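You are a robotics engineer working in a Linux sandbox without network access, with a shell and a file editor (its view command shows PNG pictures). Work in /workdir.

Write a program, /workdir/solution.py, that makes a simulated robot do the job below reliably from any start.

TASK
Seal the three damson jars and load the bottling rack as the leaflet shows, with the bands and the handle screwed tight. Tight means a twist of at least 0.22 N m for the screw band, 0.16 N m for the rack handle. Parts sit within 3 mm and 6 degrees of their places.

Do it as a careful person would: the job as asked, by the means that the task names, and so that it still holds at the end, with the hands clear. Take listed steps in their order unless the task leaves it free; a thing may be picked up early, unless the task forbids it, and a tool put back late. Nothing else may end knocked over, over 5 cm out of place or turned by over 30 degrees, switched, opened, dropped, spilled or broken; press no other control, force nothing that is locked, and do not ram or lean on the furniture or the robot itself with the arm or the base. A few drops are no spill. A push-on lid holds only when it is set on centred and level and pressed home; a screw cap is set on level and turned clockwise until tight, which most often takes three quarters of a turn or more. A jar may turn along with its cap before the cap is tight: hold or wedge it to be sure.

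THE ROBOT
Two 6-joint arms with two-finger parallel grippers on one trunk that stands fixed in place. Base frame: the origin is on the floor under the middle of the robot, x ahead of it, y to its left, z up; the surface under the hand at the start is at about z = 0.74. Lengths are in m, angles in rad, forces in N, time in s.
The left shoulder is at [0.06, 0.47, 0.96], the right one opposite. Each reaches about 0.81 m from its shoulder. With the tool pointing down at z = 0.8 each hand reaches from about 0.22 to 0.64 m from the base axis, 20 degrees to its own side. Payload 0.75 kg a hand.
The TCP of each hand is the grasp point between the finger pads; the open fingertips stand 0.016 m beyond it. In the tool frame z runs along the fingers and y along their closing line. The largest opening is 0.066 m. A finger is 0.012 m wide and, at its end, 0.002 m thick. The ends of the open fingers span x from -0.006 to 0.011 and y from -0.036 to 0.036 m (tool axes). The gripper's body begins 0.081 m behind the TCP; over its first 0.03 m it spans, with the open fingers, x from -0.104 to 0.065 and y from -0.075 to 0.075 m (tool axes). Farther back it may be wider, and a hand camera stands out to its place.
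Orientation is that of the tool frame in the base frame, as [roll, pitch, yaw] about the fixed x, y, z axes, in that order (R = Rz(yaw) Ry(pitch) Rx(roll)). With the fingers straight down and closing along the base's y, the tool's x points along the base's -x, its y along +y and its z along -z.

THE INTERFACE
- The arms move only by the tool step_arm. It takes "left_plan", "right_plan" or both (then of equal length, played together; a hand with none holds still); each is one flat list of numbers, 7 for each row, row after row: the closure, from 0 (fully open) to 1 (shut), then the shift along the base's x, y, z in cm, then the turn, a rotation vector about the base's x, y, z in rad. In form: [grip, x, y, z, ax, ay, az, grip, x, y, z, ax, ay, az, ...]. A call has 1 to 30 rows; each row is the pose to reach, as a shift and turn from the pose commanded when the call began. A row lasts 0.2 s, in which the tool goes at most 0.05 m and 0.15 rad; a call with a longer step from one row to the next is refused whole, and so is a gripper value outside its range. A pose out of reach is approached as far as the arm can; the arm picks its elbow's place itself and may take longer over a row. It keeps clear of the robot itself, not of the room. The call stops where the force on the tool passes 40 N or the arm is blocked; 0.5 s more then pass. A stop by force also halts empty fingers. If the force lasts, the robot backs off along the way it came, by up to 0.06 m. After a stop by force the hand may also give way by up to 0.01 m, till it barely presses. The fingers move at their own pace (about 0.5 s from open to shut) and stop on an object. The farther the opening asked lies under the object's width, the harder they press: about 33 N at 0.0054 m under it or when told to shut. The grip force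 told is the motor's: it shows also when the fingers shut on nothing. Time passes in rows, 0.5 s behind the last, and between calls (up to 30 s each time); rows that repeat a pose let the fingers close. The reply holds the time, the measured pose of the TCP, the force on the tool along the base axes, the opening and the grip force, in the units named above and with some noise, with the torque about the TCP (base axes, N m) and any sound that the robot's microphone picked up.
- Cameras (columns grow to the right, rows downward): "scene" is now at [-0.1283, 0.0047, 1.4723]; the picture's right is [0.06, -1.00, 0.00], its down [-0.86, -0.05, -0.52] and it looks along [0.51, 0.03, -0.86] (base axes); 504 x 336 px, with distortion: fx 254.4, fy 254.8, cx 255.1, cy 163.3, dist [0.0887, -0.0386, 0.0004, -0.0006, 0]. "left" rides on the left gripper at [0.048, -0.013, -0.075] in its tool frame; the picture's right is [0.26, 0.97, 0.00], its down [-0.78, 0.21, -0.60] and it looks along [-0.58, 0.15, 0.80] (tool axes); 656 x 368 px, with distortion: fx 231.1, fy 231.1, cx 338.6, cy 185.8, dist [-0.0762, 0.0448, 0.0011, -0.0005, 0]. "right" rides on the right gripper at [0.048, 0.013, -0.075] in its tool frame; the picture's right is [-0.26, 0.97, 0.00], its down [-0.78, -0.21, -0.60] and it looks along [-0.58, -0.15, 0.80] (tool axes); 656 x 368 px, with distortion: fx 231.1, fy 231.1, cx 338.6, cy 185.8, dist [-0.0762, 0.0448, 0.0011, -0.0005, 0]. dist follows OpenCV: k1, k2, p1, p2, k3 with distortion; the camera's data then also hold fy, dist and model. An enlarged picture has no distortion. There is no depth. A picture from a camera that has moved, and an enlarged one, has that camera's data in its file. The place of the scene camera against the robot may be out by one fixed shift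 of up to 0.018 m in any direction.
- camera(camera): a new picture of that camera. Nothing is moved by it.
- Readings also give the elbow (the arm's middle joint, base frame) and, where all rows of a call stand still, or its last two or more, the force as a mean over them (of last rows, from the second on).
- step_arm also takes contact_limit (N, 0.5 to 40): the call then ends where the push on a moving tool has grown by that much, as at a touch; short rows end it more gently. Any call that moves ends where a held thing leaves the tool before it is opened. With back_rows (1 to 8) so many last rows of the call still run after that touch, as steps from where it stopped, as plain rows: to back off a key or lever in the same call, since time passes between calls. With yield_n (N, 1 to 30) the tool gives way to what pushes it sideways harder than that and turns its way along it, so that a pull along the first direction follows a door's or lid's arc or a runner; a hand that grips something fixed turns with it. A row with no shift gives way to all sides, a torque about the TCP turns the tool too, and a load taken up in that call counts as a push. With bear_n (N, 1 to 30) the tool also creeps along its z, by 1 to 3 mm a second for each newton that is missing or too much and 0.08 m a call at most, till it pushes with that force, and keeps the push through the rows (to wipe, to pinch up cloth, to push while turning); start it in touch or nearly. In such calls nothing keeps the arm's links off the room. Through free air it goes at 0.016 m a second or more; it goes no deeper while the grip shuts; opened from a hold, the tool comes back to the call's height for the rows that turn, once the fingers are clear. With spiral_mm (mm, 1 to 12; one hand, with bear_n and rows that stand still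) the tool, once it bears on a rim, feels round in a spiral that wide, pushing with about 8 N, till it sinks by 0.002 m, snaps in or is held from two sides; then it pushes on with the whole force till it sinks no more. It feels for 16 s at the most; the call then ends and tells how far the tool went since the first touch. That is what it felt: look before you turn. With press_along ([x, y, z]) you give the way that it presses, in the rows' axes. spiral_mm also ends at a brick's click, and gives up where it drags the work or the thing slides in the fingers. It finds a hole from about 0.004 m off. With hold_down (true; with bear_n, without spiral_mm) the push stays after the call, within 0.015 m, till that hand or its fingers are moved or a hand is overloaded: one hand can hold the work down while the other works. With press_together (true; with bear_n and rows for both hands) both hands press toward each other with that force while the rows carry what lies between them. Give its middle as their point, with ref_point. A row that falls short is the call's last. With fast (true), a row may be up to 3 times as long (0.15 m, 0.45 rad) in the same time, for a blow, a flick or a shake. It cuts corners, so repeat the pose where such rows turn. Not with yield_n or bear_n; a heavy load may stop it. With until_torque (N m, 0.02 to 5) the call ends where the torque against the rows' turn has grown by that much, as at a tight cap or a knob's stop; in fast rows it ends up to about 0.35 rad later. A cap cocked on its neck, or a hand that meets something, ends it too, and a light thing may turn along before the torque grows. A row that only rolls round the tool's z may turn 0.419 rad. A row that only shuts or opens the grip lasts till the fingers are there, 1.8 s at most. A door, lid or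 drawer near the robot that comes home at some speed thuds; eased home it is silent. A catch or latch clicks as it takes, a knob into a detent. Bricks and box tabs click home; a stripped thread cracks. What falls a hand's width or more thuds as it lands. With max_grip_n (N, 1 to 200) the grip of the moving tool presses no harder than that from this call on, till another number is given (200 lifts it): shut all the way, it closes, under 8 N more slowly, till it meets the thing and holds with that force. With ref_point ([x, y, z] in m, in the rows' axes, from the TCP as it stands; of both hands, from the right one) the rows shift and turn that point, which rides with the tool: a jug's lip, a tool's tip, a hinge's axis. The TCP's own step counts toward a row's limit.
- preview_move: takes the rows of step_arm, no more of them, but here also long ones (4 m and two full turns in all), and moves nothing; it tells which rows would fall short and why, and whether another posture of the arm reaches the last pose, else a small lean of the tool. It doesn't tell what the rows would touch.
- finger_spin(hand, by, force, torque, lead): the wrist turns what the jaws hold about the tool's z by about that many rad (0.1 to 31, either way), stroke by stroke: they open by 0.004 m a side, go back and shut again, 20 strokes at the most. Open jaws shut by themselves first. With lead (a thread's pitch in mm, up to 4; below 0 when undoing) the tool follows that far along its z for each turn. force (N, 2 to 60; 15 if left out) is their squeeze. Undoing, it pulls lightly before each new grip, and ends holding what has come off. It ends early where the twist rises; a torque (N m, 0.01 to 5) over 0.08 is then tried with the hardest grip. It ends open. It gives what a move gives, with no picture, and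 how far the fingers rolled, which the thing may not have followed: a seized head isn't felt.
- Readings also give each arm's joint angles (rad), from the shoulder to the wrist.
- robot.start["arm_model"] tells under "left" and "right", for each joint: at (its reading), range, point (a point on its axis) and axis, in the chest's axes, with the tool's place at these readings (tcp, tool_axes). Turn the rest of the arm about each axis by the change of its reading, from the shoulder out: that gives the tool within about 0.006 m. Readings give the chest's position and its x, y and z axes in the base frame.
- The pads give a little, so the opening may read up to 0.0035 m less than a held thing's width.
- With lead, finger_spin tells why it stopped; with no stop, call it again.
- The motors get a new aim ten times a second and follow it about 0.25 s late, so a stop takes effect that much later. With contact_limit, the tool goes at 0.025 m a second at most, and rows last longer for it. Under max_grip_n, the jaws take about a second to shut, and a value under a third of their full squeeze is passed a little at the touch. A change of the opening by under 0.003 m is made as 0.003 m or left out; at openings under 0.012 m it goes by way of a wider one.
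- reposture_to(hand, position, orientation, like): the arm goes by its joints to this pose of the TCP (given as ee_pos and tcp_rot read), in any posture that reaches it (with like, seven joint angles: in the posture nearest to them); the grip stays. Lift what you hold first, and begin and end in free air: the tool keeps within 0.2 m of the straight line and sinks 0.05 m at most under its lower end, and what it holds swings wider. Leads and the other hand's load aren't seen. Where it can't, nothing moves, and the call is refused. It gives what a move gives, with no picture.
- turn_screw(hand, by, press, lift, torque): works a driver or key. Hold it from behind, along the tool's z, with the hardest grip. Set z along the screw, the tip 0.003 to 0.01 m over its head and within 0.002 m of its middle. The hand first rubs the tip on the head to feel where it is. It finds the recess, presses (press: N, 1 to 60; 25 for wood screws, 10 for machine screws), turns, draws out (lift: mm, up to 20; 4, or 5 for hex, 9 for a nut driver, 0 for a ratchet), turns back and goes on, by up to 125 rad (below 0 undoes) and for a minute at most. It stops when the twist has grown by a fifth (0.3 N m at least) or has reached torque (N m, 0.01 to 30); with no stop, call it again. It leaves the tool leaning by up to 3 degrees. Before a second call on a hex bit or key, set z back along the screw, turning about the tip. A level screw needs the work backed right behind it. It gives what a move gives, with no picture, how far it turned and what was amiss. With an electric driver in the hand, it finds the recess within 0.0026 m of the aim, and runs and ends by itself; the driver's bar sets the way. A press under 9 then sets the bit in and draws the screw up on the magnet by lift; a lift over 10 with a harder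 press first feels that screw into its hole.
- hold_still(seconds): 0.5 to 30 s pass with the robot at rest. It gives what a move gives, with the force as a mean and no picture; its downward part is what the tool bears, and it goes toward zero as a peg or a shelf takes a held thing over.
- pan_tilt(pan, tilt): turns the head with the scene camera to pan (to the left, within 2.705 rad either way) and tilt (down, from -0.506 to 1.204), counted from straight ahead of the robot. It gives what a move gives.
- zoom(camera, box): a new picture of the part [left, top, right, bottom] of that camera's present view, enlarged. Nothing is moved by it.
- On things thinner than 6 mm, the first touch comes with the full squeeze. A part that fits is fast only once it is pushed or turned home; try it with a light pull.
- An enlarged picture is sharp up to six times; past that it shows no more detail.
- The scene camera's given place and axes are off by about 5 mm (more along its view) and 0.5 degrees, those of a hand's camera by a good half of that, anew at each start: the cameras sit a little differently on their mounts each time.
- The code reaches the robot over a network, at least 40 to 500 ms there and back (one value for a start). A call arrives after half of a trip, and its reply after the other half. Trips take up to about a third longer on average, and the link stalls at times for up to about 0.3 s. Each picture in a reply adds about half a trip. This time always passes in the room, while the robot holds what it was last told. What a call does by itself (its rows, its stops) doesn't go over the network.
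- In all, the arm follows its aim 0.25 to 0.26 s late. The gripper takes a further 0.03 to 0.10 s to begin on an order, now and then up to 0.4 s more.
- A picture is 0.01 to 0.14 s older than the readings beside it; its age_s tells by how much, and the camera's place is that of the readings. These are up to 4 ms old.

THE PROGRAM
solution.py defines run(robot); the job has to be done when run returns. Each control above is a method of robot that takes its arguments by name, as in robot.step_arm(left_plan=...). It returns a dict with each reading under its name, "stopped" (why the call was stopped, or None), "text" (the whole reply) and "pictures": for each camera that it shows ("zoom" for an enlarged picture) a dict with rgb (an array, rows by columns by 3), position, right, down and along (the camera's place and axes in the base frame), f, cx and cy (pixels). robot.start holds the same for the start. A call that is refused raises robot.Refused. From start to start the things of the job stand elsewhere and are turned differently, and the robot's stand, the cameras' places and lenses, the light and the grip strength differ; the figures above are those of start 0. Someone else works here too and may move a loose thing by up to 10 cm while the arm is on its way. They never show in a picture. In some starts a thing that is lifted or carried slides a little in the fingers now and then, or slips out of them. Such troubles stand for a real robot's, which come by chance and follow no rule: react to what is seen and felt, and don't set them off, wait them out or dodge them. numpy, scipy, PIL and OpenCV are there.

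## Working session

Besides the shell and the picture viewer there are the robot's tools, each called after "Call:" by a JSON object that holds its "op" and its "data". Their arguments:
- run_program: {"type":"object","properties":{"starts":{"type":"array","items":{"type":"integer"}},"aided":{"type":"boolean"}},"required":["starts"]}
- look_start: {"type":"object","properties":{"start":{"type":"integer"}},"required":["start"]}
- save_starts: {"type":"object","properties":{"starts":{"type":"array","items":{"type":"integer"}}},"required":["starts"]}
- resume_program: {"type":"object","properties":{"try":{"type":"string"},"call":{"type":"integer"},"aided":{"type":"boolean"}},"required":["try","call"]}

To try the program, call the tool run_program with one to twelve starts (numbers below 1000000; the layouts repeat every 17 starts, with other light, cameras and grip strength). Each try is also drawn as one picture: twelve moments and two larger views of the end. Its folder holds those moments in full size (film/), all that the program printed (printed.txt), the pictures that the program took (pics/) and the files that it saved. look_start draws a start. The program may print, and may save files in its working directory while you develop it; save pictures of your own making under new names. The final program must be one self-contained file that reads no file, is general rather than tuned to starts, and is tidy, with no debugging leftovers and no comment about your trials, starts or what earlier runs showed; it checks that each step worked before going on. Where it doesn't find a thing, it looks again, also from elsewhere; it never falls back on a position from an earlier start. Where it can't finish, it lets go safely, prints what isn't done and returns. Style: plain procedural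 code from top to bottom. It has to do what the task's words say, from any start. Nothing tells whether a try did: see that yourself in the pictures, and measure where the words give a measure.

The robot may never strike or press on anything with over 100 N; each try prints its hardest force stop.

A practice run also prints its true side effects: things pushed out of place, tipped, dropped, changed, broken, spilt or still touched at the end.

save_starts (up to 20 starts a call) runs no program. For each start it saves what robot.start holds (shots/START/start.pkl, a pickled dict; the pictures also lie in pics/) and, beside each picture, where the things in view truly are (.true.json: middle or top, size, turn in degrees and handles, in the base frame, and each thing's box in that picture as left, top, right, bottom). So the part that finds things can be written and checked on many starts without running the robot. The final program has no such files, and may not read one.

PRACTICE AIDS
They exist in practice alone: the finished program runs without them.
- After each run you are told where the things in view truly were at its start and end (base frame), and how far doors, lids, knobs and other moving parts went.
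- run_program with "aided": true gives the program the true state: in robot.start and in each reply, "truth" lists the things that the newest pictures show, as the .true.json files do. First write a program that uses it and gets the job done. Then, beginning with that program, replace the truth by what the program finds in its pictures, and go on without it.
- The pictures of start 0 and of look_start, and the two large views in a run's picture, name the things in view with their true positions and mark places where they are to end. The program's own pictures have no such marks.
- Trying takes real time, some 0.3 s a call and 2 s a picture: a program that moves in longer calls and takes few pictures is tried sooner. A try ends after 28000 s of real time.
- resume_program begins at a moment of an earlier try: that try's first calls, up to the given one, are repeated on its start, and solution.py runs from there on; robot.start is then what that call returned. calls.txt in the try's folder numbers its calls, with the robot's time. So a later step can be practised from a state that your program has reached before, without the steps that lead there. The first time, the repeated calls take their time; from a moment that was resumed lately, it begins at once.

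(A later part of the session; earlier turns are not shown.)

```bash
cd /workdir && cat src/c_vision.py src/f_look.py
```

```text
# ---------------------------------------------------------------- the parts' shapes

def tube(r_out, z0, z1, edges="tbw", r_in=0.0, x=0.0, y=0.0):
    """A tube or cylinder, sizes in mm. Edges that show: t(op) and b(ottom) rims, T and B inner rims, w(all).

    A g among them marks glass, which hides only glass.
    """
    return (x / 1e3, y / 1e3, r_in / 1e3, r_out / 1e3, z0 / 1e3, z1 / 1e3, edges)


CUPS = [0.0662 * heading(np.pi / 2 + k * 2 * np.pi / 3) for k in range(3)]
SHAPE = {
    "rack": [tube(104.6, 0, 4, "t"), tube(13.8, 4, 20, "tw"), tube(3, 20, 34, "tw")]
    + [tube(34.4, 4, 26, "tTw", 31.3, 1e3 * c[0], 1e3 * c[1]) for c in CUPS],
    "jar": [tube(30, 0, 64, "bwg"), tube(26, 64, 84, "g"), tube(20.2, 84, 92, "g"), tube(27.3, 3, 63, "w"),
            tube(23, 63, 81, "")],
    "ring": [tube(26, 0, 2.4, "tbTBw", 21)],
    "lid": [tube(26, 0, 9.2)],
    "band": [tube(29.6, 0, 3.6, "bB", 28), tube(29.35, 3.6, 22.9, "tw", 28), tube(28.4, 21.6, 23.7, "TB", 20)],
    "handle": [tube(13.3, 0, 3.9, "tbBw", 3.3), tube(7.5, 3.9, 95.2, "w"), tube(16.95, 95.2, 135, "tbTw", 4.1)],
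    "thermometer": [tube(0.3, 0, 2, "b"), tube(1.3, 2, 4, ""), tube(2.5, 4, 85, "w"), tube(21, 85, 98)],
}
# Between the fingers, a band's wall mirrors them and loses its colour; there it is known by all of its edges instead.
SHAPE["held band"] = SHAPE["band"][:2] + [tube(28.4, 21.6, 23.7, "tTB", 20)]
# Arcs that show on a jar's glass top: radius, height, from and to which angle off the viewer, darker inside (1) or out.
JAR_ARCS = [(20.0, 84.3, 0, 50, -1), (23.2, 80.7, 0, 150, 1), (26.7, 78.0, 0, 90, 1), (26.4, 80.4, 0, 30, -1),
            (25.9, 83.9, 30, 180, 1), (20.0, 91.9, 70, 180, 1), (20.6, 84.0, 135, 180, 1), (29.3, 65.3, 60, 115, 1)]
HEIGHT = {kind: max(t[5] for t in tubes) for kind, tubes in SHAPE.items()}
RADIUS = {kind: max(t[3] for t in tubes) for kind, tubes in SHAPE.items()}
SIZE = {kind: np.hypot(HEIGHT[kind], RADIUS[kind]) for kind in SHAPE}
# Parts that stand out by their colour are found by their outline in this mix of the log red, green and blue.
TINT = {"ring": np.array([1.0, -1.0, 0.0]), "band": np.array([0.4, 0.6, -1.0]), "jar": np.array([-0.5, -0.4, -0.3])}


def middle(kind, pose):
    return pose[0] + pose[1][:, 2] * HEIGHT[kind] / 2


def opaque(kind):
    return [t for t in SHAPE[kind] if "g" not in t[6]]


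def hidden(eye, points, tubes, slack=0.0003):
    """Which of the points lie behind one of the tubes, seen from eye (all in the tubes' frame)."""
    ray, out = points - eye, np.zeros(len(points), bool)
    a = ray[:, 0] ** 2 + ray[:, 1] ** 2 + 1e-18
    dz = np.where(np.abs(ray[:, 2]) < 1e-9, 1e-9, ray[:, 2])
    for x, y, r_in, r_out, z0, z1, _ in tubes:
        ox, oy = eye[0] - x, eye[1] - y
        b, c = ray[:, 0] * ox + ray[:, 1] * oy, ox * ox + oy * oy
        t0, t1 = (z0 + slack - eye[2]) / dz, (z1 - slack - eye[2]) / dz
        square = b * b - a * (c - (r_out - slack) ** 2)
        root = np.sqrt(np.maximum(square, 0))
        enter = np.maximum(np.maximum(np.minimum(t0, t1), 0), (-b - root) / a)
        leave = np.minimum(np.minimum(np.maximum(t0, t1), 1), (-b + root) / a)
        hit = (square > 0) & (enter < leave)
        if r_in > 0:
            square = b * b - a * (c - (r_in + slack) ** 2)
            root = np.sqrt(np.maximum(square, 0))
            hit &= ~((square > 0) & ((-b - root) / a <= enter) & ((-b + root) / a >= leave))
        out |= hit
    return out


def outline(kind, pose, eye, step):
    """Points on the part's visible edges, a step apart, with their tangents and outward directions."""
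    eye, layers = pose[1].T @ (eye - pose[0]), {}
    for x, y, r_in, r_out, z0, z1, edges in SHAPE[kind]:
        found = layers.setdefault("g" in edges, [np.zeros((0, 9))])
        for mark, r, z, cap, wall in (("t", r_out, z1, 1, 1), ("b", r_out, z0, -1, 1),
                                      ("T", r_in, z1, 1, -1), ("B", r_in, z0, -1, -1)):
            if mark in edges:
                a = np.linspace(0, 2 * np.pi, max(8, int(2 * np.pi * r / step)), endpoint=False)
                radial = np.stack([np.cos(a), np.sin(a), 0 * a], 1)
                P = [x, y, z] + r * radial
                rim = np.hstack([P, radial[:, [1, 0, 2]] * [-1, 1, 0], wall * radial + cap * UP])
                if kind in TINT:
                    rim = rim[cap * (eye[2] - z) * wall * ((eye - P) * radial).sum(1) < 0]
                found.append(rim)
        off = np.hypot(eye[0] - x, eye[1] - y)
        if "w" in edges and off > r_out:
            n = max(1, int((z1 - z0) / step))
            heights = np.outer(z0 + (z1 - z0) * (np.arange(n) + 0.5) / n, UP)
            for sign in (-1, 1):
                radial = heading(np.arctan2(eye[1] - y, eye[0] - x) + sign * np.arccos(r_out / off))
                found.append(np.hstack([[x, y, 0] + r_out * radial + heights, np.tile(np.r_[UP, radial], (n, 1))]))
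    layers = {glass: np.vstack(found) for glass, found in layers.items()}
    found = [P[~hidden(eye, P[:, :3], SHAPE[kind] if glass else opaque(kind))] for glass, P in layers.items()]
    for r, z, start, end, sign in JAR_ARCS if kind == "jar" else ():
        a = np.arange(np.radians(start), np.radians(end), 700 * step / r) + 350 * step / r
        a = np.arctan2(eye[1], eye[0]) + np.r_[a, -a]
        radial = np.stack([np.cos(a), np.sin(a), 0 * a], 1)
        found.append(np.hstack([(r * radial + z * UP) / 1e3, radial[:, [1, 0, 2]] * [-1, 1, 0], sign * radial]))
    found = np.vstack(found)
    return pose[0] + found[:, :3] @ pose[1].T, found[:, 3:6] @ pose[1].T, found[:, 6:] @ pose[1].T


# ---------------------------------------------------------------- pictures

def project(view, points):
    X = (np.asarray(points) - view["pose"][0]) @ view["pose"][1]
    depth = np.maximum(X[..., 2], 1e-3)
    x, y = X[..., 0] / depth, X[..., 1] / depth
    if view["dist"] is not None:
        k1, k2, p1, p2, k3 = view["dist"]
        r2 = np.minimum(x * x + y * y, 4.0)
        k = 1 + r2 * (k1 + r2 * (k2 + r2 * k3))
        x, y = x * k + 2 * p1 * x * y + p2 * (r2 + 2 * x * x), y * k + p1 * (r2 + 2 * y * y) + 2 * p2 * x * y
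    return np.stack([view["cx"] + view["fx"] * x, view["cy"] + view["fy"] * y], -1)


def read_view(picture):
    """A picture with its camera's data as read; "log" is its smoothed logarithm, "mask" what is not to be used."""
    u, _, vt = np.linalg.svd(np.stack([picture["right"], picture["down"], picture["along"]], 1))
    rgb = np.asarray(picture["rgb"])
    return {"rgb": rgb, "log": cv2.GaussianBlur(np.log(rgb.astype(np.float32) + 20), (0, 0), 0.8),
            "pose": (np.array(picture["position"], float), u @ vt), "mask": np.zeros(rgb.shape[:2], bool),
            "fx": picture["f"], "fy": picture.get("fy", picture["f"]), "cx": picture["cx"], "cy": picture["cy"],
            "dist": picture.get("dist")}


def in_view(view, pixels, border=3):
    rows, cols = view["mask"].shape
    u, v = pixels[..., 0], pixels[..., 1]
    inside = (u > border) & (u < cols - 1 - border) & (v > border) & (v < rows - 1 - border)
    inside[inside] = ~view["mask"][v[inside].astype(int), u[inside].astype(int)]
    return inside


def pixel_size(view, point):
    """The length in m that one pixel covers at a point."""
    return max(0.03, (point - view["pose"][0]) @ view["pose"][1][:, 2]) / view["fx"]


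def sample(image, pixels):
    pixels = pixels.astype(np.float32)
    return cv2.remap(image, pixels[..., 0], pixels[..., 1], cv2.INTER_LINEAR, borderMode=cv2.BORDER_REPLICATE)


def image_edges(view, P, tangent, outward):
    """Pixels of edge points, and the edges' outward normals in the picture."""
    p = project(view, P)
    along = project(view, P + 1e-4 * tangent) - p
    n = along[:, ::-1] * [1, -1] / (np.linalg.norm(along, axis=1)[:, None] + 1e-12)
    n *= np.where(((project(view, P + 1e-4 * outward) - p) * n).sum(1) < 0, -1, 1)[:, None]
    return p, n


def seen_edges(view, kind, pose, covers=(), spacing=5.0):
    """A part's edge points that no other part (covers: kind and pose) hides, with their pixels and normals."""
    eye = view["pose"][0]
    P, tangent, outward = outline(kind, pose, eye, max(spacing * pixel_size(view, pose[0]), 0.0008))
    keep = (P - eye) @ view["pose"][1][:, 2] > 0.02
    for other, (p, R) in covers:
        keep &= ~hidden(R.T @ (eye - p), (P - p) @ R, opaque(other), -0.0003)
    return (P[keep],) + image_edges(view, P[keep], tangent[keep], outward[keep])


def nearest_edges(view, tint, p, n, reach):
    """For each pixel, the offset along its normal to the best edge within about reach pixels, and that edge's weight."""
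    step = max(0.5, reach / 6)
    s = np.arange(-np.ceil(2 * reach / step) - 2, np.ceil(2 * reach / step) + 2.5) * step
    line = p[:, None] + s[:, None] * n[:, None]
    side = (n[:, ::-1] * [1, -1])[:, None]
    profile = sum(sample(view["log"], line + k * side) for k in (-1.2, 0, 1.2)) / 3
    rise = (profile[:, 2:] - profile[:, :-2]) / min(2 * step, 2.5)
    g = np.linalg.norm(rise, axis=2) if tint is None else np.maximum(-rise @ tint, 0) * 1.5
    peaks = (g[:, 1:-1] > g[:, :-2]) & (g[:, 1:-1] >= g[:, 2:])
    score = np.sqrt(np.minimum(g[:, 1:-1], 0.3)) * peaks * np.exp(-0.5 * (s[2:-2] / reach) ** 2)
    i, rows = score.argmax(1) + 1, np.arange(len(g))
    a, b, c = g[rows, i - 1], g[rows, i], g[rows, i + 1]
    real = score.max(1) > 0
    offset = s[i + 1] + step * 0.5 * (a - c) / np.minimum(a - 2 * b + c, -1e-9) * real
    return offset, np.clip((b - 0.012) / 0.05, 0, 1) * real


def edge_field(view, tint, blur):
    """Two images that tell each pixel's edge direction, weighted by how distinct the edge is."""
    key = (None if tint is None else tuple(tint), round(blur, 1))
    if key not in view:
        for old in [old for old in view if isinstance(old, tuple)][:-3]:
            del view[old]
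        image = view["log"] if tint is None else (view["log"] @ tint.astype(np.float32))[..., None]
        gy, gx = np.gradient(image, axis=(0, 1))
        xx, yy, xy = (gx * gx).sum(2), (gy * gy).sum(2), (gx * gy).sum(2)
        if tint is None:
            shading = sum(np.square(cv2.GaussianBlur(g, (0, 0), 3)).sum(2) for g in (gx, gy))
            field = np.dstack([xx - yy, 2 * xy]) / (xx + yy + 3 * shading + 0.04 ** 2)[..., None]
        else:
            field = -np.dstack([gx, gy]) / np.sqrt(xx + yy + 0.08 ** 2)[..., None]
        field[view["mask"]] = 0
        field[[0, -1]] = field[:, [0, -1]] = 0
        view[key] = cv2.GaussianBlur(field.astype(np.float32), (0, 0), blur)
    return view[key]


def edge_match(view, tint, pixels, n, blur):
    """How well edges with normals n lie on the picture's edges, summed, for each row of their pixels."""
    if tint is None:
        n = np.stack([n[:, 0] ** 2 - n[:, 1] ** 2, 2 * n[:, 0] * n[:, 1]], 1)
    return np.einsum("spk,pk->s", sample(edge_field(view, tint, blur), pixels), n)


def moved(pose, centre, motion):
    """The pose after a motion: a shift and a rotation vector about centre."""
    R = turn(motion[3:])
    return centre + motion[:3] + R @ (pose[0] - centre), R @ pose[1]


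def match_shifts(view, parts, shifts, stride, covers, spacing=8.0):
    """How well the parts' edges lie on the picture's after each of the shifts, which are a stride (pixels) apart."""
    score, count = np.zeros(len(shifts)), 1
    for i, (kind, pose) in enumerate(parts):
        P, p, n = seen_edges(view, kind, pose, list(covers) + parts[:i] + parts[i + 1:], spacing)
        if len(p):
            flow = (project(view, P + 1e-3 * EYE[:, None]) - p).reshape(3, -1) / 1e-3
            score += edge_match(view, TINT.get(kind), p + (shifts @ flow).reshape(len(shifts), -1, 2), n, 0.6 * stride)
            count += len(p)
    return score / count


def slide(view, parts, centre, spread, motion, reach, depth, covers, rolls):
    """Search a grid around motion, reach across the line of sight and depth along it, for the best matches of edges."""
    size, (eye, axes), now = pixel_size(view, centre), view["pose"], centre + motion[:3]
    stride = max(0.7, reach / size / 11)
    steps = np.arange(-np.ceil(reach / size / stride), np.ceil(reach / size / stride) + 1) * stride
    ray, freedom = unit(now - eye), np.diag(np.square(spread[:3]))
    to_pixels = (project(view, now + 1e-3 * EYE) - project(view, now)).T / 1e-3
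    across = freedom @ to_pixels.T @ np.linalg.inv(to_pixels @ freedom @ to_pixels.T)
    depths = np.linspace(-depth, depth, 5) if depth > 2 * stride * size else [0.0]
    grid = np.stack(np.meshgrid(steps, steps, depths), -1).reshape(-1, 3) @ np.vstack([across.T, ray])
    peaks = []
    for roll in rolls:
        trial = np.r_[motion[:3], turn_of(turn(roll * (UP if spread[3] < spread[5] else ray)) @ turn(motion[3:]))]
        score = match_shifts(view, [(kind, moved(pose, centre, trial)) for kind, pose in parts], grid, stride, covers)
        score *= np.exp(-0.01 * np.square((motion[:3] + grid) / spread[:3]).sum(1))
        for _ in range(3):
            i = score.argmax()
            peaks.append((score[i], trial + np.r_[grid[i], 0, 0, 0]))
            apart = grid - grid[i]
            score[np.linalg.norm(apart - 0.8 * np.outer(apart @ ray, ray), axis=1) < 2.2 * stride * size] = -1
    peaks.sort(key=lambda peak: -peak[0])
    return [motion for score, motion in peaks[:4] if score >= min(0.7 * peaks[0][0], peaks[0][0])]


def refine(edges_at, centre, spread, motion, reach):
    """Least squares for the motion that lays edges on the pictures'.

    edges_at(motion) lists (view, tint, points, pixels, normals); spread is the prior's (3 m, 3 rad); reach is in m.
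    """
    prior, motion = np.diag(1 / np.square(spread)), np.array(motion, float)
    fit = {"motion": motion, "good": 0.0, "count": 0, "info": 0 * prior}
    for wide in list(reach * 0.75 ** np.arange(max(2, int(np.log(reach / 0.0002) / 0.29)))) + [0]:
        rows = []
        for view, tint, P, p, n in edges_at(motion):
            keep = in_view(view, p)
            if keep.any():
                P, p, n, size = P[keep], p[keep], n[keep], pixel_size(view, centre)
                floor = max(1.0, 0.0003 / size)
                width = max(floor, wide / size)
                offset, weight = nearest_edges(view, tint, p, n, width)
                J = np.stack([((project(view, P + 1e-4 * d) - p) * n).sum(1) for d in EYE], 1) / 1e-4
                J = np.hstack([J, np.cross(P - centre - motion[:3], J)])
                rows.append(np.column_stack([J / width, offset / width, weight, np.full(len(P), width / floor)]))
        if not rows:
            return fit
        rows = np.vstack(rows)
        J, offset, weight, step = rows[:, :6], rows[:, 6], rows[:, 7], np.zeros(6)
        trust = min(1.0, 60 / len(rows)) / 0.4 ** 2
        for _ in range(4):
            w = trust * weight / (1 + ((offset - J @ step) / 0.5) ** 2)
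            info = (J * w[:, None]).T @ J
            step = np.linalg.solve(info + prior, J.T @ (w * offset) - prior @ motion)
        motion = np.r_[motion[:3] + step[:3], turn_of(turn(step[3:]) @ turn(motion[3:]))]
        good = float(np.mean((np.abs(offset - J @ step) * rows[:, 8] < 0.9) * np.minimum(1, 2 * weight)))
        fit = {"motion": motion, "good": good, "count": len(rows), "info": info}
    return fit


def align(views, parts, spread, search=0.0, covers=(), reach=0.001, roll=0.0):
    """Fit parts (kind and pose), moving as one body, to the views; fit["pose"] is that of the first part.

    They may be off by search (m) and roll (rad) as a whole, and after that their edges by reach (m).
    """
    centre = middle(*parts[0])

    def edges_at(motion):
        now = [(k, moved(pose, centre, motion)) for k, pose in parts]
        return [(view, TINT.get(k)) + seen_edges(view, k, pose, list(covers) + now[:i] + now[i + 1:])
                for view in views for i, (k, pose) in enumerate(now)]

    starts, spread, rolls = [np.zeros(6)], np.array(spread), np.linspace(-roll, roll, 5 if roll else 1)
    if search:
        depth = min(0.016, 2 / norm(unit(centre - views[0]["pose"][0]) / spread[:3]))
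        starts = [slide(views[0], parts, centre, spread, rough, 0.3 * search, 0.6 * depth, covers, 0.3 * rolls)[0]
                  for rough in slide(views[0], parts, centre, spread, starts[0], search, depth, covers, rolls)]
    fit = max((refine(edges_at, centre, spread, start, max(reach, search / 25)) for start in starts),
              key=lambda fit: fit["good"] * fit["count"] ** 0.3 - 0.02 * norm(fit["motion"] / spread) ** 2)
    fit["pose"], fit["centre"] = moved(parts[0][1], centre, fit["motion"]), centre + fit["motion"][:3]
    return fit


# ---------------------------------------------------------------- looking with the hands' cameras

SIGHT = unit([-0.25, 0.0, 0.97])  # a line of sight, in the tool's axes, that passes well clear of the fingers


def hand_view(hand, points=None):
    """A picture from a hand's camera, enlarged to the points if any, with the camera's true pose and the fingers masked."""
    arm = ARM[hand]
    if points is None:
        view = read_view(order("camera", camera=hand)["pictures"][hand])
    else:
        box = zoom_box(dict(arm["lens"], pose=camera_pose(hand, arm["q"])), points)
        view = read_view(order("zoom", camera=hand, box=box)["pictures"]["zoom"])
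    q = inverse(hand, compose(view["pose"], invert(arm["mount"])))
    arm["q"] = view["q"] = q if q is not None and np.abs(q - arm["q"]).max() < 0.05 else arm["q"]
    view.update(pose=camera_pose(hand, view["q"]), tool=tool_pose(hand, view["q"]), hand=hand)
    mask_fingers(view, arm["width"])
    return view


def zoom_box(lens, points):
    """The part of a camera's picture, of the same proportions, that holds the points."""
    whole = np.array(lens["rgb"].shape[1::-1], float)
    pixels = np.clip(project(lens, points), 0, whole)
    half = whole / 2 * np.clip((np.ptp(pixels, axis=0) / whole).max(), 0.2, 1)
    centre = np.clip((pixels.min(0) + pixels.max(0)) / 2, half, whole - half)
    return np.r_[centre - half, centre + half].round().tolist()


def surroundings(kind, pose, margin):
    """Points around a part, a margin away from it."""
    points = carried(pose, part_spheres(kind))[:, :3]
    return np.vstack([points + margin * d for d in np.vstack([EYE, -EYE])])


def mask_fingers(view, width):
    mask = np.zeros(view["mask"].shape, np.uint8)
    p, R = view["tool"]
    for side in (-1, 1):
        for near, far in ((0, 15), (15, 30), (30, 44), (44, 52), (52, 64), (64, 75)):
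            corners = np.array(finger_section(near, width, side) + finger_section(far, width, side))
            corners[:, 0] *= np.where(corners[:, 2] < -0.03, 1.15, 1)
            pixels = np.clip(project(view, p + corners @ R.T), -4000, 4000).astype(np.int32)
            cv2.fillConvexPoly(mask, cv2.convexHull(pixels), 1)
    rim = int(0.006 * view["fx"]) + 2
    view["mask"] = cv2.dilate(mask, np.ones((2 * rim + 1, 2 * rim + 1), np.uint8)) > 0


def finger_edges(width):
    """Points on the fingers' outlines near their tips, with tangents and outward directions, in the tool's frame."""
    rows = []
    for s in (-1, 1):
        front, back = np.array([0.0071, s * width / 2, TIP]), np.array([-0.0026, s * width / 2, TIP])
        for start, along, outward, n in ((front, back - front, (0, -s, 1), 8),
                                         (front + [0, s * 0.0017, 0], (0.0042, s * 0.0079, -0.0196), (1, s, 1), 12),
                                         (back, (-0.0101, s * 0.0028, -0.0264), (-1, -s, 0), 12)):
            rows += [np.r_[start + np.array(along) * (i + 1) / (n + 1), unit(along), unit(outward)] for i in range(n)]
    return np.split(np.array(rows), 3, axis=1)


def calibrate_fingers(hand, views):
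    """Find where the open fingers lie from the camera, which sits a little off its given place."""
    arm, centre = ARM[hand], TIP * UP
    P, tangent, outward = finger_edges(arm["width"])
    views = [dict(view, pose=arm["mount"], mask=np.zeros_like(view["mask"])) for view in views]

    def edges_at(motion):
        p, R = moved((np.zeros(3), EYE), centre, motion)
        return [(view, -np.ones(3) / 3, p + P @ R.T) + image_edges(view, p + P @ R.T, tangent @ R.T, outward @ R.T)
                for view in views]

    fit = refine(edges_at, centre, [0.004] * 3 + [0.004] * 3, np.zeros(6), 0.006)
    if fit["good"] < 0.5:
        raise RuntimeError(f"the {hand} fingers are not seen")
    arm["fingers"] = compose(invert(arm["mount"]), moved((np.zeros(3), EYE), centre, fit["motion"]))


def viewpoints(hand, target, distance, height, tries=200):
    """Joint angles from which a hand's camera sees the target at this distance, the gripper staying this high."""
    random, found, spheres = np.random.default_rng(0), [], tool_spheres(hand)
    outward = np.arctan2(*(target - SHOULDER[hand])[1::-1])
    for veer, lean, spin in random.uniform([-0.7, -0.5, -1.6], [0.7, 0.8, 1.6], (tries, 3)):
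        R = rz(outward + veer) @ ry(-lean) @ rz(spin) @ DOWN
        q = joints_for(hand, (target - R @ (distance * SIGHT + ARM[hand]["mount"][0]), R), 0.06)
        if q is not None:
            around = arm_spheres(hand, q, spheres)
            if headroom(around) > height and gap(around) > 0.025:
                found.append(q)
    return found


def rack_sighting(hand, view, search):
    """The rack's pose in the camera's frame, with the weights (a 6 by 6 root of information) of its errors; or None."""
    fit = align([view], [("rack", WORLD["rack"]["pose"])], [0.03] * 3 + [0.08] * 3, search, reach=0.003,
                roll=0.1 if search > 0.02 else 0.0)
    if fit["good"] < 0.4 or fit["count"] < 80:
        return None
    axes = np.kron(np.eye(2), view["pose"][1])
    scatter = np.linalg.inv(axes.T @ fit["info"] @ axes + np.eye(6)) + np.diag([0.0003 ** 2] * 3 + [0.002 ** 2] * 3)
    return hand, view["q"], compose(invert(view["pose"]), fit["pose"]), np.linalg.cholesky(np.linalg.inv(scatter)).T


def solve_errors(sightings):
    """The arms' errors and the rack's place that explain all sightings best."""
    p, R = WORLD["rack"]["pose"]

    def unpack(x):
        errors = {hand: x[3 + 24 * i:27 + 24 * i] * ERROR_SPREAD for i, hand in enumerate(SIDE)}
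        return errors, (p + [0.03 * x[0], 0.03 * x[1], 0], rz(0.2 * x[2]) @ R)

    def misses(x):
        (errors, rack), out = unpack(x), [x]
        for hand, q, seen, weights in sightings:
            expected = compose(invert(camera_pose(hand, q, errors[hand])), rack)
            out.append(weights @ np.r_[middle("rack", expected) - middle("rack", seen),
                                       cv2.Rodrigues(expected[1] @ seen[1].T)[0].ravel()])
        return np.concatenate(out)

    start = np.concatenate([np.zeros(3)] + [ARM[hand]["errors"] / ERROR_SPREAD for hand in SIDE])
    best = least_squares(misses, start, max_nfev=4)
    best = least_squares(misses, best.x, loss="soft_l1", f_scale=2.0, max_nfev=6)
    errors, WORLD["rack"]["pose"] = unpack(best.x)
    for hand in SIDE:
        ARM[hand]["errors"] = errors[hand]
    return np.abs(best.fun[51:]).reshape(-1, 6).mean(1)


def calibrate_arm(hand, sightings):
    """Look at the rack from postures far apart and learn where the arm's camera and fingers truly are."""
    target, views, visited = middle("rack", WORLD["rack"]["pose"]), [], []
    choices = viewpoints(hand, target, 0.29, 0.14) + viewpoints(hand, target, 0.23, 0.125)
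    for _ in range(min(12, len(choices))):
        seen = sum(sighting[0] == hand for sighting in sightings)
        if seen == 7:
            break
        if seen:
            q = max(choices, key=lambda q: min(norm((q - other) * [3, 2, 2, 1, 1.5, 0.6]) for other in visited))
        else:
            q = sorted(choices, key=lambda q: abs(q[3]) + abs(q[5]) - q[4])[len(visited)]
        visited.append(q)
        travel(hand, q)
        view = hand_view(hand)
        views.append(view)
        if len(views) <= 3:
            calibrate_fingers(hand, views)
            view["tool"] = tool_pose(hand, view["q"])
            mask_fingers(view, ARM[hand]["width"])
        sighting = rack_sighting(hand, view, 0.05 if seen < 3 else 0.02)
        if sighting:
            sightings.append(sighting)
            solve_errors(sightings)
    if sum(sighting[0] == hand for sighting in sightings) < 4:
        raise RuntimeError(f"the {hand} camera does not find the rack")
    park(hand)


def table_grid(step, height=0.0):
    """Points over the part of the table that the arms can work on."""
    x, y = np.meshgrid(np.arange(0.19, 0.77, step), np.arange(-0.6, 0.69, step))
    return np.dstack([x, y, np.full_like(x, TABLE + height)])


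def joined_view(camera, lens, points, times):
    """Enlarged pictures of all the points, put together into one; lens is a plain picture from that camera."""
    whole, pixels = np.array(lens["rgb"].shape[1::-1], float), project(lens, points)
    pixels = pixels[((pixels > 0) & (pixels < whole)).all(1)]
    size, low, high = whole / times, pixels.min(0), pixels.max(0)
    counts, tiles = np.ceil((high - low) / (size - 5)).astype(int), []
    for cell in np.ndindex(*counts):
        corner = np.clip((low + high - size) / 2 + (cell - (counts - 1) / 2) * (size - 5), 0, whole - size)
        if ((pixels > corner + 3) & (pixels < corner + size - 3)).all(1).any():
            tiles.append(order("zoom", camera=camera, box=np.r_[corner, corner + size].tolist())["pictures"]["zoom"])
    f = times * lens["fx"]
    spans = [(np.array([[0, 0], tile["rgb"].shape[1::-1]]) - [tile["cx"], tile["cy"]]) * f / tile["f"] for tile in tiles]
    centre = -np.min(spans, axis=(0, 1))
    cols, rows = (np.max(spans, axis=(0, 1)) + centre).astype(int)
    rgb, filled = np.zeros((rows, cols, 3), np.uint8), np.zeros((rows, cols), bool)
    for tile, span in zip(tiles, spans):
        warp = np.column_stack([np.eye(2) * f / tile["f"], span[0] + centre])
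        inside = cv2.warpAffine(np.ones(tile["rgb"].shape[:2], np.float32), warp, (cols, rows)) > 0.999
        laid, shared = cv2.warpAffine(np.asarray(tile["rgb"]), warp, (cols, rows)), inside & filled
        gain = (rgb[shared].sum(0) + 1.0) / (laid[shared].sum(0) + 1.0)
        rgb[inside] = np.minimum(gain * laid[inside], 255)
        filled |= inside
    view = read_view(dict(tiles[-1], rgb=rgb, f=f, fy=f, cx=centre[0], cy=centre[1]))
    view["mask"] = cv2.dilate(np.uint8(~filled), np.ones((9, 9), np.uint8)) > 0
    return view


def scene_view():
    """The whole table, enlarged, from the head."""
    for hand in SIDE:
        park(hand)
    lens = read_view(order("camera", camera="scene")["pictures"]["scene"])
    return joined_view("scene", lens, np.vstack([*table_grid(0.02), *table_grid(0.02, 0.11)]), 5)
```

```bash
cd /workdir && cat src/g_cups.py src/g_find.py
```

```text
# ---------------------------------------------------------------- the places in the rack

STEPS = ("jar", "ring", "lid", "band", "handle", "thermometer")
FLAT = ("ring", "lid", "band")
LONG = ("handle", "thermometer")
PLACES = CUPS + [np.zeros(3)]
# What a part sits on, how high over that part's foot, how deep it goes over or into it, and how far it screws down.
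BASE = {"jar": "rack", "ring": "jar", "lid": "ring", "band": "lid", "handle": "rack", "thermometer": "handle"}
SEAT = {"jar": 0.004, "ring": 0.084, "lid": 0.0028, "band": -0.0062, "handle": 0.024, "thermometer": 0.05}
DEPTH = {"jar": 0.022, "ring": 0.008, "lid": 0.0055, "band": 0.017, "handle": 0.01, "thermometer": 0.085}
THREAD = {"band": 0.0048, "handle": 0.0035}


def loose(*kinds):
    return [part for part in WORLD["parts"] if not part.get("done") and (part["kind"] in kinds or not kinds)]


def stack(place):
    """The parts that are in a cup (0, 1, 2) or on the stud (3), from the bottom up."""
    return sorted((part for part in WORLD["parts"] if part.get("place") == place), key=lambda part: STEPS.index(part["kind"]))


def open_places(kind):
    """The places that are ready for a part of this kind."""
    places, below = ((3,), LONG.index(kind)) if kind in LONG else ((0, 1, 2), STEPS.index(kind))
    return [place for place in places if len(stack(place)) == below]


def base_of(kind, place):
    return WORLD["rack"] if BASE[kind] == "rack" else next(part for part in stack(place) if part["kind"] == BASE[kind])


def seat_of(kind, place):
    """The pose in which a part is put in a place."""
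    p, R = base_of(kind, place)["pose"]
    return p + R @ (SEAT[kind] * UP + (PLACES[place] if BASE[kind] == "rack" else 0)), EYE


def levelled(pose):
    return np.r_[pose[0][:2], TABLE], rz(np.arctan2(pose[1][1, 0], pose[1][0, 0]))


def move_rack(pose):
    """Take the rack to have this pose, and all that is in it to be in its place."""
    WORLD["rack"]["pose"] = pose
    for place in range(len(PLACES)):
        for part in stack(place):
            sunk = THREAD[part["kind"]] if part.get("tight") else 0.0
            part["pose"] = seat_of(part["kind"], place)[0] - sunk * UP, pose[1]


def forget(part):
    WORLD["parts"] = [other for other in WORLD["parts"] if other is not part]


def others_than(*skip):
    """Kind and pose of the parts that are not in a hand, but for these."""
    return [(part["kind"], part["pose"]) for part in WORLD["parts"]
            if not part.get("hand") and not any(part is other for other in skip)]


# ---------------------------------------------------------------- finding things on the table

COUNT = {"jar": 3, "handle": 1, "band": 3, "lid": 3, "ring": 3, "thermometer": 1}
# What gives a part away: how high up its axis that lies (mm), its radius (mm), the least share of that disc that shows
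# it, and how far (mm) the part may then be from there.
CLUE = {"rack": (20, 70, 0.05, 50), "jar": (46, 28, 0.2, 32), "handle": (115, 17, 0.4, 14), "band": (11, 28, 0.1, 24),
        "lid": (5, 24, 0.15, 22), "ring": (1, 26, 0.05, 24), "thermometer": (70, 30, 0.04, 38)}
# The tilts (degrees) in which those may lie that do not simply stand.
TILTS = {"ring": (0, 15, 30, 45, 60, 75), "handle": (0, 70, 80, 90, 100, 110),
         "thermometer": (0, 55, 67, 78, 92, 106, 125, 145, 163, 180)}


def mask_robot(view):
    """Mask what the robot's deck and arms cover."""
    rows, cols = view["mask"].shape
    u, v = (np.arange(cols) - view["cx"]) / view["fx"], (np.arange(rows)[:, None] - view["cy"]) / view["fy"]
    eye, R = view["pose"]
    ahead, down = R[0, 0] * u + R[0, 1] * v + R[0, 2], -(R[2, 0] * u + R[2, 1] * v + R[2, 2])
    edge = DECK[0][0] + DECK[1] + 0.004
    for z in (edge[2], TABLE):
        view["mask"] |= (eye[0] - edge[0]) * down + (eye[2] - z) * ahead < 0
    mask = np.uint8(view["mask"])
    for hand in () if "tool" in view else SIDE:
        for *centre, radius in arm_spheres(hand, ARM[hand]["q"], tool_spheres(hand)):
            pixel = np.clip(project(view, centre), -9e3, 9e3).astype(int).tolist()
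            cv2.circle(mask, pixel, int((1.2 * radius + 0.015) / pixel_size(view, np.array(centre))), 1, -1)
    view["mask"] = mask > 0


def colours(view):
    """For each thing that has a colour of its own, where the view shows it; the table's colour is the measure."""
    if "colours" not in view:
        pixels = project(view, table_grid(0.01))
        bare = in_view(dict(view, mask=view["mask"] | silhouette(view, others_than(), 0.003)), pixels)
        table = np.median(sample(view["log"], pixels)[bare if bare.sum() > 10 else in_view(view, pixels)], axis=0)
        r, g, b = np.moveaxis(view["log"] - table, 2, 0)
        red, yellow, dark = r - g, g - b, r + g + b < -2.4
        view["colours"] = {"ring": (red > 0.45) & (yellow > 0.15), "band": (red < 0.35) & (yellow > 0.52),
                           "lid": (red < -0.12) & (red - 0.6 * yellow < -0.14) & ~dark,
                           "jar": dark & (red - yellow > 0.08) & (yellow < 0.1),
                           "handle": dark & (red - yellow < 0.08) & (yellow < 0.1),
                           "wood": (red > 0.1) & (red < 0.4) & (yellow > 0.16) & (yellow < 0.5)}
    return view["colours"]


def silhouette(view, parts, grow=0.0):
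    """The pixels that the parts (kind and pose) cover, with a margin in m."""
    mask = np.zeros(view["mask"].shape, np.uint8)
    circle = np.array([heading(a) for a in np.arange(16) * np.pi / 8])
    for kind, (p, R) in parts:
        for x, y, r_in, r_out, z0, z1, _ in SHAPE[kind]:
            rims = p + np.vstack([[x, y, z] + (r_out + grow) * circle for z in (z0 - grow, z1 + grow)]) @ R.T
            if ((rims - view["pose"][0]) @ view["pose"][1][:, 2]).min() > 0.02:
                cv2.fillConvexPoly(mask, cv2.convexHull(np.clip(project(view, rims), -9e3, 9e3).astype(np.int32)), 1)
    return mask > 0


def known(*kinds):
    return [(part["kind"], part["pose"]) for part in WORLD["parts"] if part["kind"] in kinds and not part.get("hand")]


def lattice(x, y, z):
    return np.stack(np.meshgrid(x, y, z), -1).reshape(-1, 3) / 1e3


def scan(view, evidence, on, off, yaws, ahead=0.0):
    """The place and turn on the table where a thing's points `on` see most evidence and `off` least, and how well."""
    points, weights = np.vstack([on, off]), np.r_[np.full(len(on), 1 / len(on)), np.full(len(off), -1 / len(off))]
    places = table_grid(0.01).reshape(-1, 3) + [ahead, 0, 0]
    for blur in (6, 2):
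        image, tried = cv2.GaussianBlur(np.float32(evidence & ~view["mask"]), (0, 0), blur), []
        for yaw in yaws:
            scores = sample(image, project(view, places[:, None] + points @ rz(yaw).T)) @ weights
            tried.append((scores.max(), yaw, places[scores.argmax()]))
        score, yaw, place = max(tried, key=lambda trial: trial[0])
        places = place + lattice(np.arange(-14, 15, 2), np.arange(-14, 15, 2), 0)
        yaws = yaw + np.radians(np.arange(-8, 8.1, 1))
    return (place, rz(yaw)), score


def boxes(pose, *spans):
    """Boxes (pose and half size) from their corners in mm in a thing's frame."""
    return [(compose(pose, (np.add(low, high) / 2e3, EYE)), np.subtract(high, low) / 2e3) for low, high in spans]


def mask_leaflet(view):
    """Mask the leaflet, whose drawings look like parts, but not the jars that stand in front of it."""
    for (p, R), half in WORLD["boxes"].get("leaflet", ())[:1]:
        face = p + (half + 0.004) * lattice(-1e3, [-1e3, 1e3], np.linspace(-1e3, 1e3, 9)) @ R.T
        face = face[(face - view["pose"][0]) @ view["pose"][1][:, 2] > 0.02]
        if len(face):
            hull = cv2.convexHull(np.clip(project(view, face), -9e3, 9e3).astype(np.int32))
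            sheet = cv2.fillConvexPoly(np.zeros(view["mask"].shape, np.uint8), hull, 1) > 0
            n = int(0.01 / pixel_size(view, p)) | 1
            dark = np.uint8(colours(view)["jar"] | colours(view)["handle"])
            blobs = cv2.connectedComponents(cv2.morphologyEx(dark, cv2.MORPH_OPEN, np.ones((n, n), np.uint8)))[1]
            standing = np.uint8(np.isin(blobs, blobs[~sheet & (blobs > 0)]))
            view["mask"] |= sheet & (cv2.dilate(standing, np.ones((3 * n, 3 * n), np.uint8)) == 0)


def find_leaflet(view):
    """The leaflet leans back from its lower edge and is known by its printed frames."""
    lean, across = ry(np.radians(28)), np.linspace(-190, 190, 14)
    on = np.vstack([lattice(0, across, [8, 99]), lattice(0, [-206, 0, 206], [25, 50, 75, 125])])
    off = np.vstack([lattice(0, across, -14), lattice(0, [-226, -180, -30, 30, 180, 226], [30, 55])])
    edges = np.linalg.norm(edge_field(view, None, 1.0), axis=2) > 0.2
    pose, score = scan(view, edges, on @ lean.T, off @ lean.T, np.radians(np.arange(-24, 25, 3)), 0.25)
    if score > 0.3:
        WORLD["boxes"]["leaflet"] = boxes((pose[0], pose[1] @ lean), ((-2, -212, 0), (12, 212, 300))) \
            + boxes(pose, ((60, -212, 0), (200, 212, 110)))


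def find_stands(view):
    """The wooden rest of the rings, and the wooden block with its peg and its socket."""
    wood = colours(view)["wood"] | colours(view)["ring"]
    for name, half, top, socket, others in (
            ("ring rest", 125, 10, np.zeros((0, 3)), [((-125, -12, 0), (125, 12, 18))]),
            ("peg block", 80, 20, lattice(50, [-5, 5], [55, 68]), [((39, -11, 0), (61, 11, 70)), ((-50, -5, 0), (-40, 5, 32))])):
        rims = [np.vstack([lattice(np.linspace(-half - out, half + out, 8), [-30 - out, 30 + out], [0, top]),
                           lattice([-half - out, half + out], [-10, 10], [0, top])]) for out in (-3, 4)]
        yaws = np.radians(np.arange(0, 360 if len(socket) else 180, 10))
        pose, score = scan(view, wood, np.vstack([rims[0], socket]), rims[1], yaws)
        if score > 0.25:
            WORLD["boxes"][name] = boxes(pose, ((-half, -30, 0), (half, 30, top)), *others)
            rim = project(view, pose[0] + rims[1] @ pose[1].T).astype(np.int32)
            wood = cv2.fillConvexPoly(np.uint8(wood), cv2.convexHull(rim), 0) > 0


def unexplained(view):
    """The view without the coloured things and the edges of all that is known: what is left is bare metal."""
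    coloured = np.uint8(sum(colours(view)[kind] for kind in ("ring", "band", "lid", "wood")) > 0)
    mask = cv2.erode(coloured, np.ones((5, 5), np.uint8))
    for kind, pose in known("rack", "lid", "ring"):
        for pixel in seen_edges(view, kind, pose, spacing=2.0)[1]:
            cv2.circle(mask, np.clip(pixel, -9e3, 9e3).astype(int).tolist(), 3, 1, -1)
    plain = {key: value for key, value in view.items() if isinstance(key, str)}
    return dict(plain, mask=view["mask"] | (mask > 0) | silhouette(view, known("jar", "handle", "band"), 0.002))


def clues(view, kind):
    """Places that look as if a part of this kind, not known yet, might be there; the best first."""
    along, radius, least, reach = np.array(CLUE[kind]) / [1e3, 1e3, 1, 1e3]
    if kind in colours(view):
        others = known("jar", "band", "handle") if kind == "handle" else known(kind)
        evidence = np.float32(colours(view)[kind] & ~silhouette(view, others, 0.004))
    else:
        evidence = np.linalg.norm(edge_field(view, None, 1.5), axis=2)
    grid = table_grid(0.002, min(along, radius))
    pixels = project(view, grid)
    share = cv2.GaussianBlur(sample(evidence, pixels) * in_view(view, pixels), (0, 0), 0.6 * radius / 0.002)
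    places = []
    while share.max() > least and len(places) < (10 if kind in colours(view) else 24):
        row, col = np.unravel_index(share.argmax(), share.shape)
        cv2.circle(share, (int(col), int(row)), int(max(1.2 * reach, 1.4 * radius) / 0.002), 0, -1)
        places.append(grid[row, col])
    return places


def attitudes(kind):
    """The turns of a part that are worth trying."""
    if kind == "rack":
        return [rz(a) for a in np.radians(np.arange(0, 120, 8))]
    step = np.radians(30 if kind == "ring" else 10)
    return [rz(a) @ ry(tilt) for tilt in np.radians(TILTS.get(kind, (0,)))
            for a in np.linspace(0, 2 * np.pi, max(1, round(2 * np.pi * np.sin(tilt) ** 0.5 / step - 0.2)), endpoint=False)]


def resting(kind, R):
    """The height of a part's foot when it rests on the table, turned by R."""
    return TABLE - min(z * R[2, 2] - r * norm(R[:2, 2]) for _, _, _, r, z0, z1, _ in SHAPE[kind] for z in (z0, z1))


def best_shift(views, kind, pose, shifts, stride, covers):
    """The best match (score, pose) of a part after one of the shifts, which are a stride (m) apart."""
    score = 0
    for view in views:
        pixels = max(1.0, stride / pixel_size(view, middle(kind, pose)))
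        score += match_shifts(view, [(kind, pose)], shifts, float(f"{pixels:.1g}"), covers, 1.3 * max(pixels, 3.0))
    return score.max() / len(views), shifted(pose, shifts[score.argmax()])


def hunt(views, kind, place, reach, lifts, covers):
    """Try a part in all attitudes round a place, this high (mm) over resting; gives the matches, the best first."""
    steps, found = np.linspace(-1e3 * reach, 1e3 * reach, 19), []
    shifts, ray = lattice(steps, steps, lifts), unit(place - views[0]["pose"][0])
    for R in attitudes(kind):
        clue = R[:, 2] * CLUE[kind][0] / 1e3
        foot = place + ray * (resting(kind, R) + clue[2] - place[2]) / ray[2] - clue
        score, pose = best_shift(views, kind, (foot, R), shifts, reach / 9, covers)
        found.append((score * (0.4 + norm(cross(ray, R[:, 2])) if kind == "thermometer" else 1), pose))
    return sorted(found, key=lambda match: -match[0])


def polish(views, kind, pose, reach, sway, covers):
    """Fit a part that may be off by reach (m) and may lean by sway (rad) in any direction."""
    while reach > 0.0012:
        steps, leans = np.linspace(-1e3 * reach, 1e3 * reach, 9), np.linspace(-1e3 * sway, 1e3 * sway, 5)
        poses = [moved(pose, middle(kind, pose), np.r_[0, 0, 0, pose[1] @ lean]) for lean in lattice(leans, leans, 0)]
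        pose = max((best_shift(views, kind, pose, lattice(steps, steps, steps), reach / 4, covers) for pose in poses),
                   key=lambda match: match[0])[1]
        reach, sway = 0.5 * reach, 0.5 * sway
    return align(views, [(kind, pose)], [0.003] * 3 + [0.05] * 3, 0.0, covers)


def quality(views, kind, fit, covers):
    """How convincing a fit is: the share of its edges that are found, less for the wrong colours inside them."""
    shares = []
    for view in views:
        inside = silhouette(view, [(kind, fit["pose"])]) & ~view["mask"]
        if kind in colours(view):
            inside &= ~silhouette(view, covers)
            shares.append(colours(view)[kind][inside].sum() / (inside.sum() + 1) / (0.2 if kind in ("ring", "handle") else 0.4))
        else:
            shares.append(1.25 - 2 * sum(colour[inside].sum() for colour in colours(view).values()) / (inside.sum() + 1))
    axis = fit["pose"][1][:, 2]
    if kind == "ring":
        facing = max(abs(unit(fit["centre"] - view["pose"][0]) @ axis) for view in views)
        shares = np.minimum(shares, min(facing / 0.3, 0.9 + 0.1 * axis[2] ** 8))
    return fit["good"] * min(1.0, np.mean(shares), fit["count"] / 40)


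def candidates(view, kind):
    """Fits of a part to the view wherever it may be, the most convincing first."""
    covers = known("jar", "handle", "band", "thermometer") if kind in FLAT else known("jar")
    searched = unexplained(view) if kind == "thermometer" else view
    matches = [match for place in clues(searched, kind)
               for match in hunt([searched], kind, place, CLUE[kind][3] / 1e3, [0.0], covers)[:3]]
    if kind not in colours(view):
        matches = sorted(matches, key=lambda match: -match[0])[:15]
    height, sway = (0.004, 0.1) if kind in TILTS else (0.012, 0.03) if kind == "rack" else (0.0003, 0.002)
    spread = [0.01, 0.01, height, sway, sway, 0.1]
    fits = [align([view], [(kind, pose)], spread, 0.0, covers, CLUE[kind][3] / 1e4) for _, pose in matches]
    for fit in fits:
        fit["quality"] = quality([view], kind, fit, covers)
    return sorted(fits, key=lambda fit: -fit["quality"])


def plumbed(kind, pose):
    """A jar that seems to lean a little stands upright."""
    return (middle(kind, pose) - HEIGHT[kind] / 2 * UP, EYE) if kind == "jar" and pose[1][2, 2] > 0.96 else pose


def inspect(part):
    """Look at a part that may lie in any way from two sides; tells whether it is there."""
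    kind, views = part["kind"], []
    target = middle(kind, part["pose"])
    choices = [(hand, q, unit(camera_pose(hand, q)[0] - target)) for hand in SIDE if ARM[hand]["held"] is None
               for q in viewpoints(hand, target, 0.25, 0.115)]
    for _ in range(2 if choices else 0):
        hand, q, way = min(choices, key=lambda c: posture_cost(c[1]) - 2 * c[2][2] - sum(
            6 * min(0.7, angle(c[2], view["pose"][0] - target)) + (view["hand"] == c[0]) for view in views))
        park(OTHER[hand])
        travel(hand, q)
        views.append(hand_view(hand, target + 1e3 * (HEIGHT[kind] / 2 + 0.04) * lattice([-1, 1], [-1, 1], 0)))
        mask_robot(views[-1])
    if not views:
        return False
    covers = [(other, pose) for other, pose in others_than(part) if other != "ring"]
    clue = part["pose"][0] + part["pose"][1][:, 2] * CLUE[kind][0] / 1e3
    poses = [part["pose"]] + [pose for _, pose in hunt(views, kind, clue, 0.027, np.arange(0, 41, 4), covers)[:4]]
    fits = [polish(views, kind, pose, 0.007, 0.3 if kind in FLAT else 0.12, covers) for pose in poses]
    score, fit = max(((quality(views, kind, fit, covers), fit) for fit in fits), key=lambda pair: pair[0])
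    part["pose"] = plumbed(kind, fit["pose"])
    return score > (0.3 if kind == "jar" else 0.4)


def missing(kind):
    return COUNT[kind] - sum(part["kind"] == kind for part in WORLD["parts"])


def laid_flat(view, pose):
    """A level ring lies on its rest or else on the table, which settles how far along the line of sight it is."""
    ray = pose[0] - view["pose"][0]
    high, low = (pose[0] + ray * (TABLE + z - pose[0][2]) / ray[2] for z in (0.018, 0.0))
    return high if gap_to_boxes(np.r_[high, 0][None], "ring rest") < 0.012 else low, EYE


def at_open_seat(view, kind, centre):
    """Whether what the view shows at this point may rather be a part that sits in a place thought to be empty."""
    eye = view["pose"][0]
    return any(norm(cross(unit(centre - eye), middle(kind, seat_of(kind, place)) - eye)) < 0.025 for place in open_places(kind))


def gather(view, wary):
    """Add the missing parts that this view shows; when wary, even those that should simply stand are inspected."""
    for kind in [kind for kind in COUNT if missing(kind)]:
        tried = [middle(kind, pose) for _, pose in known(kind)]
        for fit in candidates(view, kind):
            new = all(norm(fit["centre"] - centre) > 1.4 * RADIUS[kind] for centre in tried)
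            likely = fit["quality"] > (0.5 if kind in ("ring", "thermometer") else 0.33)
            if missing(kind) and new and likely and not at_open_seat(view, kind, fit["centre"]):
                part = {"kind": kind, "pose": fit["pose"]}
                WORLD["parts"].append(part)
                tried.append(fit["centre"])
                if kind == "ring" and abs(fit["pose"][1][2, 2]) > 0.995 and not wary:
                    part["pose"] = laid_flat(view, fit["pose"])
                elif (wary or kind in TILTS) and not inspect(part):
                    forget(part)


def sweep():
    """Views from the hands over all of the table, beginning where the robot's deck hides it from the head."""
    for x in (0.27, 0.44, 0.61):
        for hand, y in (("left", 0.5), ("left", 0.22), ("right", -0.08), ("right", -0.38)):
            target = np.array([x, y, TABLE])
            choices = viewpoints(hand, target, 0.32, 0.15, 400)
            if choices:
                park(OTHER[hand])
                travel(hand, min(choices, key=lambda q: norm(turn_of(tool_pose(hand, q)[1] @ DOWN.T) * [1, 0.6, 1.5])))
                view = hand_view(hand, target + lattice([-100, 100], [-150, 150], 0))
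                mask_robot(view)
                mask_leaflet(view)
                yield view


def table_view():
    view = scene_view()
    view["pose"] = compose(WORLD.get("head error", (np.zeros(3), EYE)), view["pose"])
    mask_robot(view)
    WORLD["boxes"].pop("leaflet", None)
    find_leaflet(view)
    mask_leaflet(view)
    return view


def find_rack(view):
    """The rack's pose, from this view or else from the hands."""
    for view in itertools.chain([view], sweep()):
        fits = candidates(view, "rack")
        if fits and fits[0]["quality"] > (0.4 if "rack" in WORLD else 0.5):
            return levelled(fits[0]["pose"])
    raise RuntimeError("the rack is not found")


def get_bearings():
    """Find the rack, and by it learn the errors of both arms and of the head's camera."""
    WORLD["parts"], sightings = [], []
    WORLD["rack"] = rack = {"kind": "rack", "pose": find_rack(table_view()), "done": True}
    WORLD["parts"].append(rack)
    for hand in SIDE:
        calibrate_arm(hand, sightings)
    view = scene_view()
    mask_robot(view)
    fit = align([view], [("rack", rack["pose"])], [0.015] * 3 + [0.009] * 3, 0.04, reach=0.003)
    if fit["good"] < 0.5:
        raise RuntimeError("the head does not see the rack where the hands did")
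    WORLD["head error"] = compose(rack["pose"], invert(fit["pose"]))


def gone(view, part):
    """Whether a loose part is plainly no longer where it was."""
    kind, covers = part["kind"], others_than(part)
    shown = in_view(view, seen_edges(view, kind, part["pose"], covers)[1]).sum()
    fit = align([view], [(kind, part["pose"])], [0.005, 0.005, 0.0003] + [0.01] * 3, 0.008, covers)
    seen = quality([view], kind, fit, covers) > 0.35 and norm(fit["motion"][:3]) < 0.009
    return not seen and shown > 0.6 * len(seen_edges(view, kind, part["pose"])[1])


def survey(wary):
    """See from the head where the rack is, which parts have gone and where the missing ones are; gives that view."""
    view, rack = table_view(), WORLD["rack"]
    move_rack(levelled(rack["pose"]))
    fit = align([view], [("rack", rack["pose"])], [0.005, 0.005, 0.001, 0.002, 0.002, 0.03], 0.015, others_than(rack))
    if fit["good"] < 0.45:
        p, R = find_rack(view)
        move_rack((p, max((R @ rz(k * 2 * np.pi / 3) for k in range(3)), key=lambda R: R[:, 0] @ rack["pose"][1][:, 0])))
    elif norm(fit["motion"][:2]) > 0.003:
        move_rack(levelled(fit["pose"]))
    find_stands(view)
    for part in loose():
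        if at_open_seat(view, part["kind"], middle(part["kind"], part["pose"])) or gone(view, part):
            forget(part)
    gather(view, wary)
    return view


def search_table(wary):
    """Look with the hands for the parts that are still missing, and note how far the table is known to reach."""
    for view in sweep() if any(missing(kind) for kind in COUNT) else ():
        gather(view, wary)
        if not any(missing(kind) for kind in COUNT):
            break
    feet = [middle(*part) for part in others_than()] + [box[0][0] for spans in WORLD["boxes"].values() for box in spans]
    WORLD["table"] = cv2.convexHull(np.float32([*WORLD.get("table", ()), *np.array(feet)[:, :2]])).reshape(-1, 2)
```

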